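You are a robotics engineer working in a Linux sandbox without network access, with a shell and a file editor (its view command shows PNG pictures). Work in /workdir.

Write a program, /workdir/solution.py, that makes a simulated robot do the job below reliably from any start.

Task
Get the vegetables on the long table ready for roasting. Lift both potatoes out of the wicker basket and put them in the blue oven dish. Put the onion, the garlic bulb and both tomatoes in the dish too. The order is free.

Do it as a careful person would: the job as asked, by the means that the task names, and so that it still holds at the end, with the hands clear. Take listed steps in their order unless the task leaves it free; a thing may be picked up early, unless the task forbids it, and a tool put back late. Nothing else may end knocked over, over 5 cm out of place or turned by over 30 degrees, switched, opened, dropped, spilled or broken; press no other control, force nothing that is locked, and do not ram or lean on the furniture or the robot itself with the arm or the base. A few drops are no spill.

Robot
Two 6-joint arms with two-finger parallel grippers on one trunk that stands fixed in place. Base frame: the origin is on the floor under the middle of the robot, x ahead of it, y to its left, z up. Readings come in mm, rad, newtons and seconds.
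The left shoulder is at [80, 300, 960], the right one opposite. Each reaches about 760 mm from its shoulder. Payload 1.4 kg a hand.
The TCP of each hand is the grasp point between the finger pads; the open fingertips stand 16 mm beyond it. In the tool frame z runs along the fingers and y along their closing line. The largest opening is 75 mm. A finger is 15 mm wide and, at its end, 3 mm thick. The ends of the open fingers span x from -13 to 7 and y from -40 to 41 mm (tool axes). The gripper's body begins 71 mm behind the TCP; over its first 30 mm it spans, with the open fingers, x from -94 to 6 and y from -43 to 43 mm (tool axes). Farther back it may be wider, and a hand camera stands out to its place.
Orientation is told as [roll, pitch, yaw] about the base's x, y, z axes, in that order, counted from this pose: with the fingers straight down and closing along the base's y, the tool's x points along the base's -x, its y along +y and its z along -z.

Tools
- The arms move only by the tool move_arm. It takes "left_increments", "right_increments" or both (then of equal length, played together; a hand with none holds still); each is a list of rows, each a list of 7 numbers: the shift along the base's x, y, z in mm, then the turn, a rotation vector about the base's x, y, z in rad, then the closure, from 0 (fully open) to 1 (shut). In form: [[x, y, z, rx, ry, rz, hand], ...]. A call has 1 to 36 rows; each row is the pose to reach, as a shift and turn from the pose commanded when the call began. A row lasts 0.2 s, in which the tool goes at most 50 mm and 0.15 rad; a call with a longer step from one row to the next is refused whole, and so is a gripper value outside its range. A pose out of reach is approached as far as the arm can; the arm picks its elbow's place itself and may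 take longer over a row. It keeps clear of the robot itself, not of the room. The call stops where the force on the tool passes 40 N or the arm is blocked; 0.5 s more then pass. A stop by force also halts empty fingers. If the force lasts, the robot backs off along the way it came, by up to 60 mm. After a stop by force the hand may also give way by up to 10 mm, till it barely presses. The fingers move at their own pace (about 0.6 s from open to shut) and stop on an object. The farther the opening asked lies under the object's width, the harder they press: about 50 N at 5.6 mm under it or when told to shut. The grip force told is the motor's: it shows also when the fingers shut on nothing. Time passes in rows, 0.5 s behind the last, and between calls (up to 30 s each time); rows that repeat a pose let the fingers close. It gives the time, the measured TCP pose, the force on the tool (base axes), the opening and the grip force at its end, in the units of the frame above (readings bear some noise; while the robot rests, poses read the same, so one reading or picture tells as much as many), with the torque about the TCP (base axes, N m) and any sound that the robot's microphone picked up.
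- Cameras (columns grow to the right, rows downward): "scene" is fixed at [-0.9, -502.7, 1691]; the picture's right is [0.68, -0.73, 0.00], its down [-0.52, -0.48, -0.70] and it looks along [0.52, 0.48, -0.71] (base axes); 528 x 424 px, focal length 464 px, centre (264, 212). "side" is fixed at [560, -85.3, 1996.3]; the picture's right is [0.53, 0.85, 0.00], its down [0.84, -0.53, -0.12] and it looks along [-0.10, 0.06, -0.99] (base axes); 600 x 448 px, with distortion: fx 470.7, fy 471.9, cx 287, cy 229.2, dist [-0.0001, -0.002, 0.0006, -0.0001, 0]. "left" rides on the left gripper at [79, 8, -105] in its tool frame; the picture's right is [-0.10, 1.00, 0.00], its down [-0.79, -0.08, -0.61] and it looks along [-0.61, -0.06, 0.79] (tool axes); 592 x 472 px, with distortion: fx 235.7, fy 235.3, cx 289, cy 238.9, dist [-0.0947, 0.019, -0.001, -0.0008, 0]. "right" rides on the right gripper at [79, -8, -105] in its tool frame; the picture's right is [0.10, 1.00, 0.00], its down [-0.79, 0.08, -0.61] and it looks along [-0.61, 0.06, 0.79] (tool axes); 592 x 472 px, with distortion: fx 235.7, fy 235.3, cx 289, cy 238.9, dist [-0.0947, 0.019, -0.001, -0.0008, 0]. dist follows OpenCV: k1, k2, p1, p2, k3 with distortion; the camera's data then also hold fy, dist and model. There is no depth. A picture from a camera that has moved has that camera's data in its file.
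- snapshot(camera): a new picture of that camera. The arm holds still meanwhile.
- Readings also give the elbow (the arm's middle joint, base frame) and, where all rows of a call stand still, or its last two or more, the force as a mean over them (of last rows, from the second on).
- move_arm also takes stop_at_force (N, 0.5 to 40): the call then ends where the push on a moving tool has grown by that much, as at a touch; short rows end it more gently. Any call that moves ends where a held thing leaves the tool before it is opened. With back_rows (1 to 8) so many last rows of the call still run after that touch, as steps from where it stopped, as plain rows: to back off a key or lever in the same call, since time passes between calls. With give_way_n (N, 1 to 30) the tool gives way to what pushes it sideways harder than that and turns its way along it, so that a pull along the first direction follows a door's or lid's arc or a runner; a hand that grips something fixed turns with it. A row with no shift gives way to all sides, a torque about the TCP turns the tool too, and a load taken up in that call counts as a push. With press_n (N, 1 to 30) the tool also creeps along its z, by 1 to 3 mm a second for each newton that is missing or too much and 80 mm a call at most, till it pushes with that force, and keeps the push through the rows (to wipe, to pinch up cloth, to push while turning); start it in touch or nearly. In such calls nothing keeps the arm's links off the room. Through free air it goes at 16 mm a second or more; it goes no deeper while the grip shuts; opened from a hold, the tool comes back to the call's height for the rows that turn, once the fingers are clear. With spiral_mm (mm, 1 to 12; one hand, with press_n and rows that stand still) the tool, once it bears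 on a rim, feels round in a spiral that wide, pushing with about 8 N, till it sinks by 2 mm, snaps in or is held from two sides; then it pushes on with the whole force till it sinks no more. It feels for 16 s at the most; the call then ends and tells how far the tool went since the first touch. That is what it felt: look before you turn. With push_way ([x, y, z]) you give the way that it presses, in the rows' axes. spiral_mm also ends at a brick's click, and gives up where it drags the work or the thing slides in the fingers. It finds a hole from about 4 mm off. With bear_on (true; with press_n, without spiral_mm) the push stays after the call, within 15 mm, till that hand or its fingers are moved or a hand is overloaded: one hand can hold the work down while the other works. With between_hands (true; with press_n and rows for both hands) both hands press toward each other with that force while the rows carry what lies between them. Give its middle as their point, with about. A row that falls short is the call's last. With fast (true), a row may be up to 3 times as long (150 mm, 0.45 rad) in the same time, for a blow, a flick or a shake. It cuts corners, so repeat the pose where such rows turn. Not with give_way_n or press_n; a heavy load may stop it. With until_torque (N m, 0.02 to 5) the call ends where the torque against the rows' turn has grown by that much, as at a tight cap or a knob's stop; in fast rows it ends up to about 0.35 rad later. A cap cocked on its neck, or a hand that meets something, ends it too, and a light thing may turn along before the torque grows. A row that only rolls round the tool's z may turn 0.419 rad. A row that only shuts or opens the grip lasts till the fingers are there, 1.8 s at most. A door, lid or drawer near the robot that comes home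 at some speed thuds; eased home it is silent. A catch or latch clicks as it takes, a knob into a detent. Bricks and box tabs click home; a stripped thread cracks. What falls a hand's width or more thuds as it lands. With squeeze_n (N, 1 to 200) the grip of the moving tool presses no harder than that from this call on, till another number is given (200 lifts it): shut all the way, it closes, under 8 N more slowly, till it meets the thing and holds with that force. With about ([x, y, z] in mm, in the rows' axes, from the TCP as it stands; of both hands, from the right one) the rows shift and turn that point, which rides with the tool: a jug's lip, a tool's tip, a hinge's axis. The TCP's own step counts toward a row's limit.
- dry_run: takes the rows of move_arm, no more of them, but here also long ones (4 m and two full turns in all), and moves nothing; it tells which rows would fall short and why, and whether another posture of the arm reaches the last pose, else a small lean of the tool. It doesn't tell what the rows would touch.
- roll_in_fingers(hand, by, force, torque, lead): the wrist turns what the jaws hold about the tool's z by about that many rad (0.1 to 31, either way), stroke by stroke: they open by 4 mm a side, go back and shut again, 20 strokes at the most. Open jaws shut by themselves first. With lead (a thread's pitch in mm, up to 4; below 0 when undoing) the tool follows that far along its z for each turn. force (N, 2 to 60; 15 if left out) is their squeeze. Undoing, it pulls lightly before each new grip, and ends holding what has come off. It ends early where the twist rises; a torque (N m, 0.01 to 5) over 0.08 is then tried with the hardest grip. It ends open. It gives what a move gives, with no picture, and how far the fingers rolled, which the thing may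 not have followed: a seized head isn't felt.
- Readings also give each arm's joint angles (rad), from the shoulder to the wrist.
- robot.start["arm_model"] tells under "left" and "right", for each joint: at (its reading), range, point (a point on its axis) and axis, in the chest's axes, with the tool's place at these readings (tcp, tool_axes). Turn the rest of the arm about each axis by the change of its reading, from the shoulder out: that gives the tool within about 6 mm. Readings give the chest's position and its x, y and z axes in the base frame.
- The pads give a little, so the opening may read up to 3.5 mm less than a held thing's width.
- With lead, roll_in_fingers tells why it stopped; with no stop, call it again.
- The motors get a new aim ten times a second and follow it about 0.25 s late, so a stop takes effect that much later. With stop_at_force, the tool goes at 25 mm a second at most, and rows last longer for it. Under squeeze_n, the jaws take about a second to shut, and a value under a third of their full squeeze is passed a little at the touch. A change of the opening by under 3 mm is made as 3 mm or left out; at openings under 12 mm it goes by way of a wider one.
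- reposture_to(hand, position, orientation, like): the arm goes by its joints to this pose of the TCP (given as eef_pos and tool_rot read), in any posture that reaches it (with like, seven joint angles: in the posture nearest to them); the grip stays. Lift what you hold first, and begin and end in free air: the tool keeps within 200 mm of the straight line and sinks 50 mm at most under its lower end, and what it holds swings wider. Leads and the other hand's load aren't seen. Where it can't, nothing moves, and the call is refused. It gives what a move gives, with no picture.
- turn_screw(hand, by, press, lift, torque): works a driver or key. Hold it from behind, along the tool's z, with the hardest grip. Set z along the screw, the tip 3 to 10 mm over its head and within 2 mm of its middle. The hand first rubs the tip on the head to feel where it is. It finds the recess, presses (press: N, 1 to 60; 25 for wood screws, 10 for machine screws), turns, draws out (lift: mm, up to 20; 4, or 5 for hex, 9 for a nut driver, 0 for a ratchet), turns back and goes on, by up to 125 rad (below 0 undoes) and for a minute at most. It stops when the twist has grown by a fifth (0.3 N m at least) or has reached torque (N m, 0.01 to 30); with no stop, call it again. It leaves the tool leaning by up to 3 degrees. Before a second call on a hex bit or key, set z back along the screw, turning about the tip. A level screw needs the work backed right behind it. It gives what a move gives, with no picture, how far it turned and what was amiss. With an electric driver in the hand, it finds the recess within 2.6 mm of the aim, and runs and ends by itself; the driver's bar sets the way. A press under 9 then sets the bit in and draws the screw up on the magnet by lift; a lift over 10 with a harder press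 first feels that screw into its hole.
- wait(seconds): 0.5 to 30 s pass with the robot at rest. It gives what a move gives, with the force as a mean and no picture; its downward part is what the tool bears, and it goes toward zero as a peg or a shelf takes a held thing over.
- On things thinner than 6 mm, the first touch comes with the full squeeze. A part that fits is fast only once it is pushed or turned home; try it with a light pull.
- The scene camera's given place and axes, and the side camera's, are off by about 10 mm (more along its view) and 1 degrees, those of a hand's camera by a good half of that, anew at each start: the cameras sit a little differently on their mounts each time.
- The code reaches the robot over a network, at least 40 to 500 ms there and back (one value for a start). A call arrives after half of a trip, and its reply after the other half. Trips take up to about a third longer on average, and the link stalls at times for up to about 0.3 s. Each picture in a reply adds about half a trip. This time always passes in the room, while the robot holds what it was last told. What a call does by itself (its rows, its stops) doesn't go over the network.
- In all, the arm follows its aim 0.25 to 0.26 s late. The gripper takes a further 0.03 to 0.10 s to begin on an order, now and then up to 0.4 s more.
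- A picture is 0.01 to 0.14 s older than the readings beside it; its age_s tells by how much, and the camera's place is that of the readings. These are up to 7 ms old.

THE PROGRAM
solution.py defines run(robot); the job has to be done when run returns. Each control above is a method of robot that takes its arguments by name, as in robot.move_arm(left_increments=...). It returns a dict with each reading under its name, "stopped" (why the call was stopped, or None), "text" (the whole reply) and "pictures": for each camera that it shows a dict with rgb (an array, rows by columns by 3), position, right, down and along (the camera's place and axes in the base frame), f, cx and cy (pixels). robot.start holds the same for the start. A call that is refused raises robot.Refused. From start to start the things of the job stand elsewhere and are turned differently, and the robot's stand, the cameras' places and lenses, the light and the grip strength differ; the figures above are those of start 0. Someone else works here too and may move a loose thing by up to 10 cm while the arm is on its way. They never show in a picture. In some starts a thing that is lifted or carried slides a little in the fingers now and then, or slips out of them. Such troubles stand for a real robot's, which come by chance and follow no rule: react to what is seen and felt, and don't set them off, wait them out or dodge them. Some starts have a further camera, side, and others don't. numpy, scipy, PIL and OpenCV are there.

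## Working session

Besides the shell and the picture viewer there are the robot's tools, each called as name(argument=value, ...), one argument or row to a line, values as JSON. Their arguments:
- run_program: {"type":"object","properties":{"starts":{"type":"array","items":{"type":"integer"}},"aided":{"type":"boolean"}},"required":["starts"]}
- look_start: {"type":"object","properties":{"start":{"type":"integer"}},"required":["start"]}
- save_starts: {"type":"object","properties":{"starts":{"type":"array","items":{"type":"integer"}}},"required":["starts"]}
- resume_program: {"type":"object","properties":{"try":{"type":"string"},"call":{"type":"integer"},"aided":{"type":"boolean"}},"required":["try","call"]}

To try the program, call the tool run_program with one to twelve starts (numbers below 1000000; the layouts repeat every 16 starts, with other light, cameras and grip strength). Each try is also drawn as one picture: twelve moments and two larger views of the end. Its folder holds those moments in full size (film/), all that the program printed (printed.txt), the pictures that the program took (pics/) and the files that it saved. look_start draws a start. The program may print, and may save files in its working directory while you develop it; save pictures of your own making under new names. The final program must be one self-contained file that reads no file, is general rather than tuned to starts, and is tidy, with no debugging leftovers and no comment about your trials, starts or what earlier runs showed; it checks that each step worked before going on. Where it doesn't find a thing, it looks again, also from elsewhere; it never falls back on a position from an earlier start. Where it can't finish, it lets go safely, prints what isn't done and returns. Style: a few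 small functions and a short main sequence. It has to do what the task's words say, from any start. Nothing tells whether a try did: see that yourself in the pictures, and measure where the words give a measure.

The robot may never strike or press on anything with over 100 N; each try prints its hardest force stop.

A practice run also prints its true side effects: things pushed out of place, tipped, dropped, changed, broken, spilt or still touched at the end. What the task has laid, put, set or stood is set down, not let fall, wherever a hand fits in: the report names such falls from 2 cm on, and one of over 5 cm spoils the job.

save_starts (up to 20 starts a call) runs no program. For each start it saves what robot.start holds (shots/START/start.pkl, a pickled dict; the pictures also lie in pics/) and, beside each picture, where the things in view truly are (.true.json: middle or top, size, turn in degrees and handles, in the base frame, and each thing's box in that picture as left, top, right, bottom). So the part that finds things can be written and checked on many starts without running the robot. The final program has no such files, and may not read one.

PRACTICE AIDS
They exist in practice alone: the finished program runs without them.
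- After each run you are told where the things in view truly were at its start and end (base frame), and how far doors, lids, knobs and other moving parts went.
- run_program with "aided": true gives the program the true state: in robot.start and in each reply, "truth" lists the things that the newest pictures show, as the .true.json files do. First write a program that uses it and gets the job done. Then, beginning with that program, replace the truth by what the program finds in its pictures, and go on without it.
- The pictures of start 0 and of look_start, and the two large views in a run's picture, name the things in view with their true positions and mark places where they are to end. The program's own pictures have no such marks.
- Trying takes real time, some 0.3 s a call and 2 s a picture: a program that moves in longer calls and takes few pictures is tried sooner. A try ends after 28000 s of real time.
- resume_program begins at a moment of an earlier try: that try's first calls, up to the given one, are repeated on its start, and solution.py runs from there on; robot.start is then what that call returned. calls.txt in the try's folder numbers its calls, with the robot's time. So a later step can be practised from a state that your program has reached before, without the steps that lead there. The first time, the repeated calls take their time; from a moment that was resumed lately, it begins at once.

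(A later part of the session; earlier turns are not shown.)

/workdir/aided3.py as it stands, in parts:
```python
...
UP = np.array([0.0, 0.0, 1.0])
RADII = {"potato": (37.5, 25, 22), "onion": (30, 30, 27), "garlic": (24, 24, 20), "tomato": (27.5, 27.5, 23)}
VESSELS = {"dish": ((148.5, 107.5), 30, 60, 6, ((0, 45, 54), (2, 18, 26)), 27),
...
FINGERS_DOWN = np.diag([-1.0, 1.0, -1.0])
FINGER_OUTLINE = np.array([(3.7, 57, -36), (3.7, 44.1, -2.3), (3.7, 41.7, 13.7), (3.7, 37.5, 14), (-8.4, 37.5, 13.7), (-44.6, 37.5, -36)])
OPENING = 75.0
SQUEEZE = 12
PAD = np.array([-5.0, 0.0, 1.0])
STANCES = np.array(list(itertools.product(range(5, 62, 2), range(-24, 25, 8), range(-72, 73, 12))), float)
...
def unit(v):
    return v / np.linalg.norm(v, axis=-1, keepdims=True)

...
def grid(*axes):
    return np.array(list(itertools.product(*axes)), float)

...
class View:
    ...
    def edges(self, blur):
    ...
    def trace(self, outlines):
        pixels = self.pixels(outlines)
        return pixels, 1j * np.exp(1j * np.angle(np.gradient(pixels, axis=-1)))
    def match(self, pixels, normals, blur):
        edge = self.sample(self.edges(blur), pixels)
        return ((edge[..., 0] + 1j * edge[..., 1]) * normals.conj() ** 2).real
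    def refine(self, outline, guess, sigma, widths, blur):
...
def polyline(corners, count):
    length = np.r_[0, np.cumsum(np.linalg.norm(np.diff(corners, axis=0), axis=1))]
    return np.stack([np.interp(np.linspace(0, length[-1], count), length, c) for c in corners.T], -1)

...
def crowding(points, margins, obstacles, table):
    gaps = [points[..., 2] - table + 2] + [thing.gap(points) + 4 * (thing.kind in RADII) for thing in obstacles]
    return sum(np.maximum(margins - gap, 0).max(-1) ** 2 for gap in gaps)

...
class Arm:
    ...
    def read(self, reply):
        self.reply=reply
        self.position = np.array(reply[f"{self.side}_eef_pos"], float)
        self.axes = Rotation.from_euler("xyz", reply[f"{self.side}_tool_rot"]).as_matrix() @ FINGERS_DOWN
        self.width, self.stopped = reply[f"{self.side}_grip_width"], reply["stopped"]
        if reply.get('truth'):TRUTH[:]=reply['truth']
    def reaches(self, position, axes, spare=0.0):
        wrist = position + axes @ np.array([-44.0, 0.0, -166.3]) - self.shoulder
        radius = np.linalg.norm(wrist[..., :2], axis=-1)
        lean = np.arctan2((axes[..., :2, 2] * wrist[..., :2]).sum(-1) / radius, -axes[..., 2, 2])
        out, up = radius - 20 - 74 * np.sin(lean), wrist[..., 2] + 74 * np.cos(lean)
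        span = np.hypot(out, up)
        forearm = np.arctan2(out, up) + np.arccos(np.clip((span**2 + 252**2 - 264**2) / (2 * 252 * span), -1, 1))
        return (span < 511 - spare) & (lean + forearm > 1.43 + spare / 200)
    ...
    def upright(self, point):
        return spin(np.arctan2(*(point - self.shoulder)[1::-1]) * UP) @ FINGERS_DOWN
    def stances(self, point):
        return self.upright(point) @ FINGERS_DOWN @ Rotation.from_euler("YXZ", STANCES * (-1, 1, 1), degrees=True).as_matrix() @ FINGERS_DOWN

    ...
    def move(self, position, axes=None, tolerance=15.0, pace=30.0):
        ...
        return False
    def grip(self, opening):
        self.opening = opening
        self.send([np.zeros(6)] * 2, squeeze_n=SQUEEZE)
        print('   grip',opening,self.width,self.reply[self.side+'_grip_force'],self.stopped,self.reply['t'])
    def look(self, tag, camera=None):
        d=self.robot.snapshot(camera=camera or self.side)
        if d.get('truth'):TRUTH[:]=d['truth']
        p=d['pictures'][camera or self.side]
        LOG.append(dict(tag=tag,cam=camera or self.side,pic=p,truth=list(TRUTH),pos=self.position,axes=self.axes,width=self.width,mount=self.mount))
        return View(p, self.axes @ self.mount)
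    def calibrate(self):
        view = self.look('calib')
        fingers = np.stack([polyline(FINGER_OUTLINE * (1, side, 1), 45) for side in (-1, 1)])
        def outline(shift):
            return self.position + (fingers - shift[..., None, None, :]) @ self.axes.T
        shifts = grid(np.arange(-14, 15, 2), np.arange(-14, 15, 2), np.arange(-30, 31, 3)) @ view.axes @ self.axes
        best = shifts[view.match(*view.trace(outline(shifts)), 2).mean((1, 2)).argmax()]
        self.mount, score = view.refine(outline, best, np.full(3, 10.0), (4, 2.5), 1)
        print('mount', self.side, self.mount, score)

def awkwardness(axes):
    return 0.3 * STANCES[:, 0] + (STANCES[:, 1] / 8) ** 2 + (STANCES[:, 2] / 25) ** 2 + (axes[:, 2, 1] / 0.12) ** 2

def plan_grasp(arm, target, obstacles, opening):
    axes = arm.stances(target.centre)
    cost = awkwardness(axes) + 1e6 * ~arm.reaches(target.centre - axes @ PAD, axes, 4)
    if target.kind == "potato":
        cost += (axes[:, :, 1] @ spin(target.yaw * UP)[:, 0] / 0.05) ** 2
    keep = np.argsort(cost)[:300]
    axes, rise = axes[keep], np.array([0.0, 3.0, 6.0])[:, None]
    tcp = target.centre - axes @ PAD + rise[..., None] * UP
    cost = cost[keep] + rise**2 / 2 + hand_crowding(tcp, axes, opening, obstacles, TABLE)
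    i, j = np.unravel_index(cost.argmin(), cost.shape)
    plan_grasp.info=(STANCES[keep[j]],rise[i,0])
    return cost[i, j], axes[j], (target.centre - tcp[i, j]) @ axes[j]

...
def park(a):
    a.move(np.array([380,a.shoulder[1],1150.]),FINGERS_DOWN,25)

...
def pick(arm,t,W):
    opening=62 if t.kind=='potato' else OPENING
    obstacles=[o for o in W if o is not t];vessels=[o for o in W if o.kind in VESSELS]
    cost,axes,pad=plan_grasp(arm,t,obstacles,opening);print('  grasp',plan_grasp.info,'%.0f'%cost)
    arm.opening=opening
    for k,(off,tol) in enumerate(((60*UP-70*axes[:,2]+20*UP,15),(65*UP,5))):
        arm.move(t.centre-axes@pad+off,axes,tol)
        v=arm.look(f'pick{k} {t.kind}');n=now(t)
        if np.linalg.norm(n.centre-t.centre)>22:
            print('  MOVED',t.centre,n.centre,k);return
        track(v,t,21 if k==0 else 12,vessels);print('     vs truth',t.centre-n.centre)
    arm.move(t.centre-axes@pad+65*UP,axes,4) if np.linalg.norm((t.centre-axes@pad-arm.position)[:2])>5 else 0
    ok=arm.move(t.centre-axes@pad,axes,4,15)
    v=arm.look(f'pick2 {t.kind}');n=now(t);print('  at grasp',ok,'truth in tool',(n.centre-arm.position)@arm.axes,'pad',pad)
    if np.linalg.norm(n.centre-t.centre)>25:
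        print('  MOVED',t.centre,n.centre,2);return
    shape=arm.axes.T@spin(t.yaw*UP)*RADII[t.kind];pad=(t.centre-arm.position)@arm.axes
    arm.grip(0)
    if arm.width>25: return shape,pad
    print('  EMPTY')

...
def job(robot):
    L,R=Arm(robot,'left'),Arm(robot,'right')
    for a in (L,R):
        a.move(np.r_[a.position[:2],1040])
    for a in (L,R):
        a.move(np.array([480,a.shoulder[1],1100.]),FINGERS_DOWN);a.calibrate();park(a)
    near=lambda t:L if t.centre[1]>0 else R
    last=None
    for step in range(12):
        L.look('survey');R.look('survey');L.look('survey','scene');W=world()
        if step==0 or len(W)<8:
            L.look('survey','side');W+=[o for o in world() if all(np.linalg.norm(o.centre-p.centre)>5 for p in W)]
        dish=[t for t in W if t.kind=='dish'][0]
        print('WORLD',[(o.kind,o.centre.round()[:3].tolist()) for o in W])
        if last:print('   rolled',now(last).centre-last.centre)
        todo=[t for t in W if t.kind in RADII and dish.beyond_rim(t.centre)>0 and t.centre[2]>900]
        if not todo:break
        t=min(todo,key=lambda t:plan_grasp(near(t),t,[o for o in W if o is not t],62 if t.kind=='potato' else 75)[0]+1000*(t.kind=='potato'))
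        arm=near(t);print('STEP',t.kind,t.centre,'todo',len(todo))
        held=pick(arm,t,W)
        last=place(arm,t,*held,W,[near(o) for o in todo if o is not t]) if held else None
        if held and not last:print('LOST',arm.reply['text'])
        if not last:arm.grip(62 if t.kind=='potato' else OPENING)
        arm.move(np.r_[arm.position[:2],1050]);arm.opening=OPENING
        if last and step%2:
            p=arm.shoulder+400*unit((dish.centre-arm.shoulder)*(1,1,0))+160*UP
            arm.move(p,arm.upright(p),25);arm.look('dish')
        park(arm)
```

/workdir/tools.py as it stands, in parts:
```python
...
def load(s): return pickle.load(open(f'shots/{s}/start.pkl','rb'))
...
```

View /workdir/v/a.png

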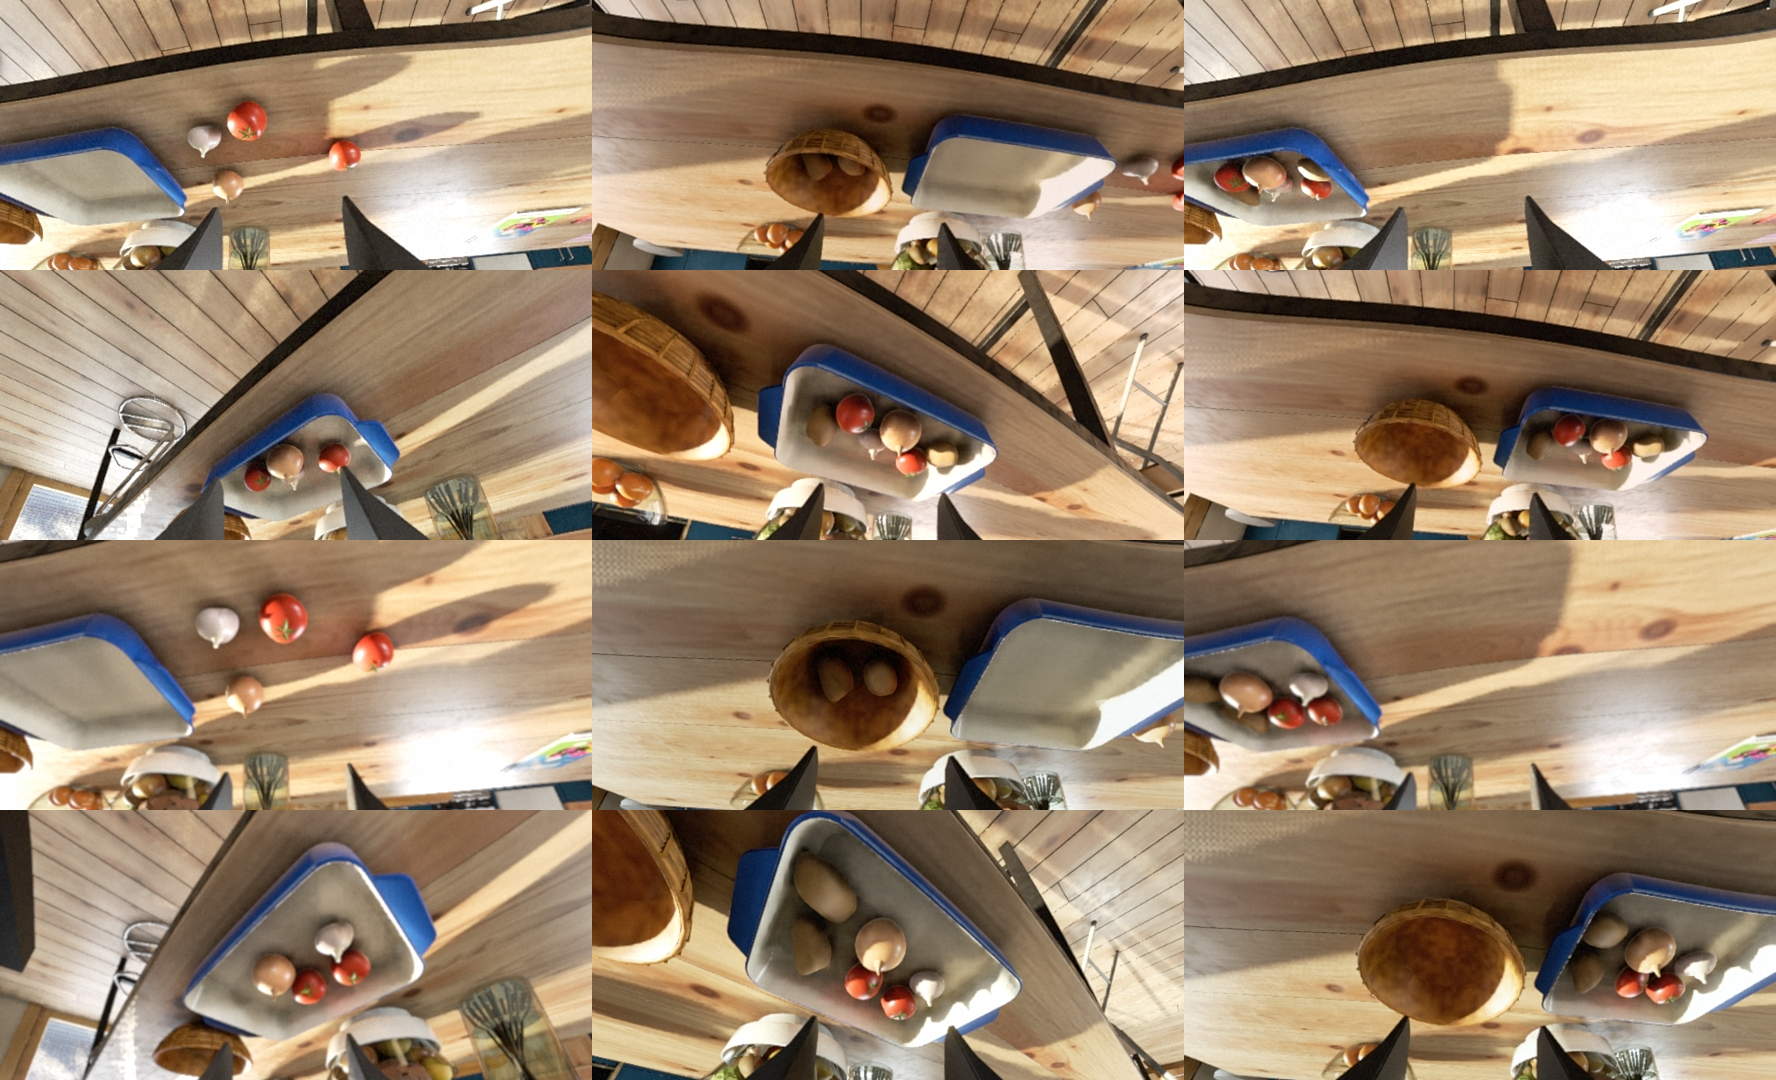

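```bash
cd /workdir; cat > t13.py <<'EOF'
from tools import *
import aided3 as A,sys
from aided3 import *
class Rb: pass
rb=Rb();rb.start=load(0);R=Arm(rb,'right')
A.STANCES=grid(range(0,80,4),range(-60,61,6),range(-110,111,10))
for T in ([590,-80,930],[590,20,930],[540,-30,930],[490,-80,930],[610,-380,930],[510,-330,930]):
  T=np.array(T,float);axes=R.stances(T)
  for D in (240,300):
   for ang in (18,8):
    a=np.radians(37.6-ang);sight=axes@np.array([-np.sin(a),0,np.cos(a)])
    tcp=T-D*sight-axes@np.array([79,0,-105.])
    ok=R.reaches(tcp,axes,10)&(tcp[:,2]>1050)
    o=[]
    for m in (ok&(A.STANCES[:,2]==0)&(A.STANCES[:,1]==0),ok&(abs(A.STANCES[:,2])<=80)&(abs(A.STANCES[:,1])<=24),ok):
        i=np.where(m,-sight[:,2],-1).argmax();o.append('%.0f %s %s'%(np.degrees(np.arcsin(-sight[i,2]))*m[i],A.STANCES[i],tcp[i]))
    print(T,D,ang,' | '.join(o))
EOF
python3 t13.py
```

```text
[590. -80. 930.] 240 18 0 [   0.  -60. -110.] [550.   17.7 989.3] | 0 [   0.  -60. -110.] [550.   17.7 989.3] | 0 [   0.  -60. -110.] [550.   17.7 989.3]
[590. -80. 930.] 240 8 0 [   0.  -60. -110.] [560.9  25.3 949.7] | 0 [   0.  -60. -110.] [560.9  25.3 949.7] | 0 [   0.  -60. -110.] [560.9  25.3 949.7]
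[590. -80. 930.] 300 18 38 [32.  0.  0.] [ 486.1 -123.1 1069.2] | 56 [28. -6. 80.] [ 510.4 -115.9 1086.2] | 68 [ 28. -12. 110.] [ 512.3  -93.8 1090.6]
[590. -80. 930.] 300 8 0 [   0.  -60. -110.] [547.6  83.7 951.6] | 57 [ 28. -24.  80.] [ 506.  -113.6 1074.5] | 68 [ 32. -30. 110.] [ 518.3  -86.4 1084.6]
[590.  20. 930.] 240 18 0 [   0.  -60. -110.] [535.9 110.6 989.3] | 0 [   0.  -60. -110.] [535.9 110.6 989.3] | 0 [   0.  -60. -110.] [535.9 110.6 989.3]
[590.  20. 930.] 240 8 0 [   0.  -60. -110.] [545.6 119.8 949.7] | 0 [   0.  -60. -110.] [545.6 119.8 949.7] | 0 [   0.  -60. -110.] [545.6 119.8 949.7]
[590.  20. 930.] 300 18 34 [36.  0.  0.] [ 485.6  -43.  1061. ] | 51 [ 36. -18.  80.] [ 481.2   -5.3 1069.8] | 64 [ 32. -12. 110.] [ 505.8  -10.9 1084.8]
[590.  20. 930.] 300 8 0 [   0.  -60. -110.] [523.7 175.6 951.6] | 52 [ 32. -18.  80.] [ 513.1  -45.9 1067.2] | 63 [ 36. -24. 110.] [ 519.4  -18.  1080.5]
[540. -30. 930.] 240 18 0 [   0.  -60. -110.] [488.7  62.3 989.3] | 0 [   0.  -60. -110.] [488.7  62.3 989.3] | 0 [   0.  -60. -110.] [488.7  62.3 989.3]
[540. -30. 930.] 240 8 0 [   0.  -60. -110.] [498.7  71.1 949.7] | 0 [   0.  -60. -110.] [498.7  71.1 949.7] | 0 [   0.  -60. -110.] [498.7  71.1 949.7]
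[540. -30. 930.] 300 18 42 [28.  0.  0.] [ 450.7  -80.2 1076.7] | 59 [ 28. -18.  80.] [ 448.3  -41.8 1083.2] | 69 [ 28. -18. 110.] [ 456.6  -36.1 1088.2]
[540. -30. 930.] 300 8 0 [   0.  -60. -110.] [478.5 127.6 951.6] | 59 [ 24. -18.  80.] [ 478.6  -83.6 1079.8] | 71 [ 28. -24. 110.] [ 487.2  -55.1 1090.2]
[490. -80. 930.] 240 18 0 [   0.  -60. -110.] [442.4  14.2 989.3] | 0 [   0.  -60. -110.] [442.4  14.2 989.3] | 0 [   0.  -60. -110.] [442.4  14.2 989.3]
[490. -80. 930.] 240 8 0 [   0.  -60. -110.] [452.7  22.6 949.7] | 0 [   0.  -60. -110.] [452.7  22.6 949.7] | 0 [   0.  -60. -110.] [452.7  22.6 949.7]
[490. -80. 930.] 300 18 46 [24.  0.  0.] [ 408.1 -121.9 1083.5] | 63 [ 24. -18.  80.] [ 407.6  -83.3 1088.8] | 73 [ 24. -18. 110.] [ 416.4  -77.7 1093.1]
[490. -80. 930.] 300 8 40 [20.  0.  0.] [ 384.7 -133.9 1052.8] | 61 [ 24. -24.  80.] [ 418.1 -115.5 1080.5] | 75 [ 24. -24. 110.] [ 446.3  -97.9 1093.8]
[ 610. -380.  930.] 240 18 0 [   0.  -60. -110.] [ 625.7 -275.6  989.3] | 0 [   0.  -60. -110.] [ 625.7 -275.6  989.3] | 0 [   0.  -60. -110.] [ 625.7 -275.6  989.3]
[ 610. -380.  930.] 240 8 0 [   0.  -60. -110.] [ 639.  -274.7  949.7] | 0 [   0.  -60. -110.] [ 639.  -274.7  949.7] | 0 [   0.  -60. -110.] [ 639.  -274.7  949.7]
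[ 610. -380.  930.] 300 18 38 [32.  0.  0.] [ 498.7 -363.8 1069.2] | 59 [ 28. -18.  80.] [ 530.2 -333.4 1083.2] | 69 [ 28. -18. 110.] [ 540.2 -333.9 1088.2]
[ 610. -380.  930.] 300 8 0 [   0.  -60. -110.] [ 657.5 -217.7  951.6] | 57 [ 28. -24.  80.] [ 520.6 -365.8 1074.5] | 71 [ 28. -24. 110.] [ 552.8 -367.6 1090.2]
[ 510. -330.  930.] 240 18 0 [   0.  -60. -110.] [ 517.5 -224.7  989.3] | 0 [   0.  -60. -110.] [ 517.5 -224.7  989.3] | 0 [   0.  -60. -110.] [ 517.5 -224.7  989.3]
[ 510. -330.  930.] 240 8 0 [   0.  -60. -110.] [ 530.7 -222.8  949.7] | 0 [   0.  -60. -110.] [ 530.7 -222.8  949.7] | 0 [   0.  -60. -110.] [ 530.7 -222.8  949.7]
[ 510. -330.  930.] 300 18 46 [24.  0.  0.] [ 418.2 -323.9 1083.5] | 63 [ 24. -18.  80.] [ 437.7 -290.5 1088.8] | 73 [ 24. -18. 110.] [ 448.  -290.2 1093.1]
[ 510. -330.  930.] 300 8 44 [16.  0.  0.] [ 400.8 -322.7 1060.7] | 63 [ 20. -18.  80.] [ 439.9 -342.  1085. ] | 76 [ 20. -18. 110.] [ 473.8 -341.3 1096.3]
```

```bash
cd /workdir; python3 - <<'EOF'
s=open('aided3.py').read()
s=s.replace('"potato": (37.5, 25, 22)','"potato": (35, 23, 20.5)').replace('"garlic": (24, 24, 20)','"garlic": (24, 24, 16.5)')
s=s.replace('(3.7, 57, -36), (3.7, 44.1','(3.5, 60, -41), (3.7, 44.1')
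s=s.replace("SQUEEZE = 12\n",'SQUEEZE = {"potato": 25, "onion": 25, "garlic": 25, "tomato": 12}\n')
s=s.replace("def grip(self, opening):","def grip(self, opening, squeeze=12):").replace("squeeze_n=SQUEEZE)","squeeze_n=squeeze)").replace("arm.grip(0)","arm.grip(0,SQUEEZE[t.kind])")
a=s.index("    def calibrate");b=s.index("def awkwardness")
s=s[:a]+'''    def calibrate(self, earlier):
        view = self.look('calib')
        view.fields = {blur: np.mean([v.edges(blur) for v in earlier + [view]], 0) for blur in (1, 2)}
        fingers = np.stack([polyline(FINGER_OUTLINE * (1, side, 1), 45) for side in (-1, 1)])
        def outline(shift):
            return self.position + (fingers - shift[..., None, None, :]) @ self.axes.T
        shifts = grid(np.arange(-18, 19, 1.5), np.arange(-18, 19, 1.5), np.arange(-36, 37, 3)) @ view.axes @ self.axes
        best = shifts[view.match(*view.trace(outline(shifts)), 2).mean((1, 2)).argmax()]
        self.mount, score = view.refine(outline, best, np.full(3, 10.0), (4, 2.5), 1)
        print('mount', self.side, self.mount, score)
    def peer(self, point, tag, hand=1):
        point=np.r_[point[:2],930]
        tilts=grid(range(0,60,2),(-12*hand,),(105*hand,))
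        axes=self.upright(point) @ FINGERS_DOWN @ Rotation.from_euler("YXZ", tilts * (-1, 1, 1), degrees=True).as_matrix() @ FINGERS_DOWN
        tcp=point-axes@(np.array([79,0,-105])+310*np.array([-.3,0,.954]))
        i=self.reaches(tcp,axes,10).argmax()
        self.move(tcp[i],axes[i],25);print('  peer',tilts[i],self.reply[self.side+'_joint angles'])
        return self.look(tag)

'''+s[b:]
s=s.replace("""        a.move(np.array([480,a.shoulder[1],1100.]),FINGERS_DOWN);a.calibrate();park(a)""","""        a.move(np.array([480,a.shoulder[1],1100.]),FINGERS_DOWN);v=a.look('pre');park(a);a.calibrate([View(robot.start['pictures'][a.side]),v])""")
s=s.replace("""        if last and step%2:
            p=arm.shoulder+400*unit((dish.centre-arm.shoulder)*(1,1,0))+160*UP
            arm.move(p,arm.upright(p),25);arm.look('dish')
""","""        arm.peer(dish.centre,'dish',1 if step%2 else -1)
""")
s=s.replace("""        arm=near(t);print('STEP'""","""        if step==0 or t.kind=='potato':
            R.peer([o for o in W if o.kind=='basket'][0].centre,'basket',1 if step%2 else -1)
            if step==0:park(R)
        arm=near(t);print('STEP'""")
s=s.replace(">22:",">32:").replace("21 if k==0 else 12","27 if k==0 else 15").replace("t.centre)>25:","t.centre)>30:")
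s=s.replace("rise**2 / 2 + hand","rise**2 + hand").replace("points[..., 2] - table + 2]","points[..., 2] - table + 4]")
open('aided4.py','w').write(s)
EOF
cp aided4.py solution.py; python3 -c "import aided4"
```

```text
(no output)
```

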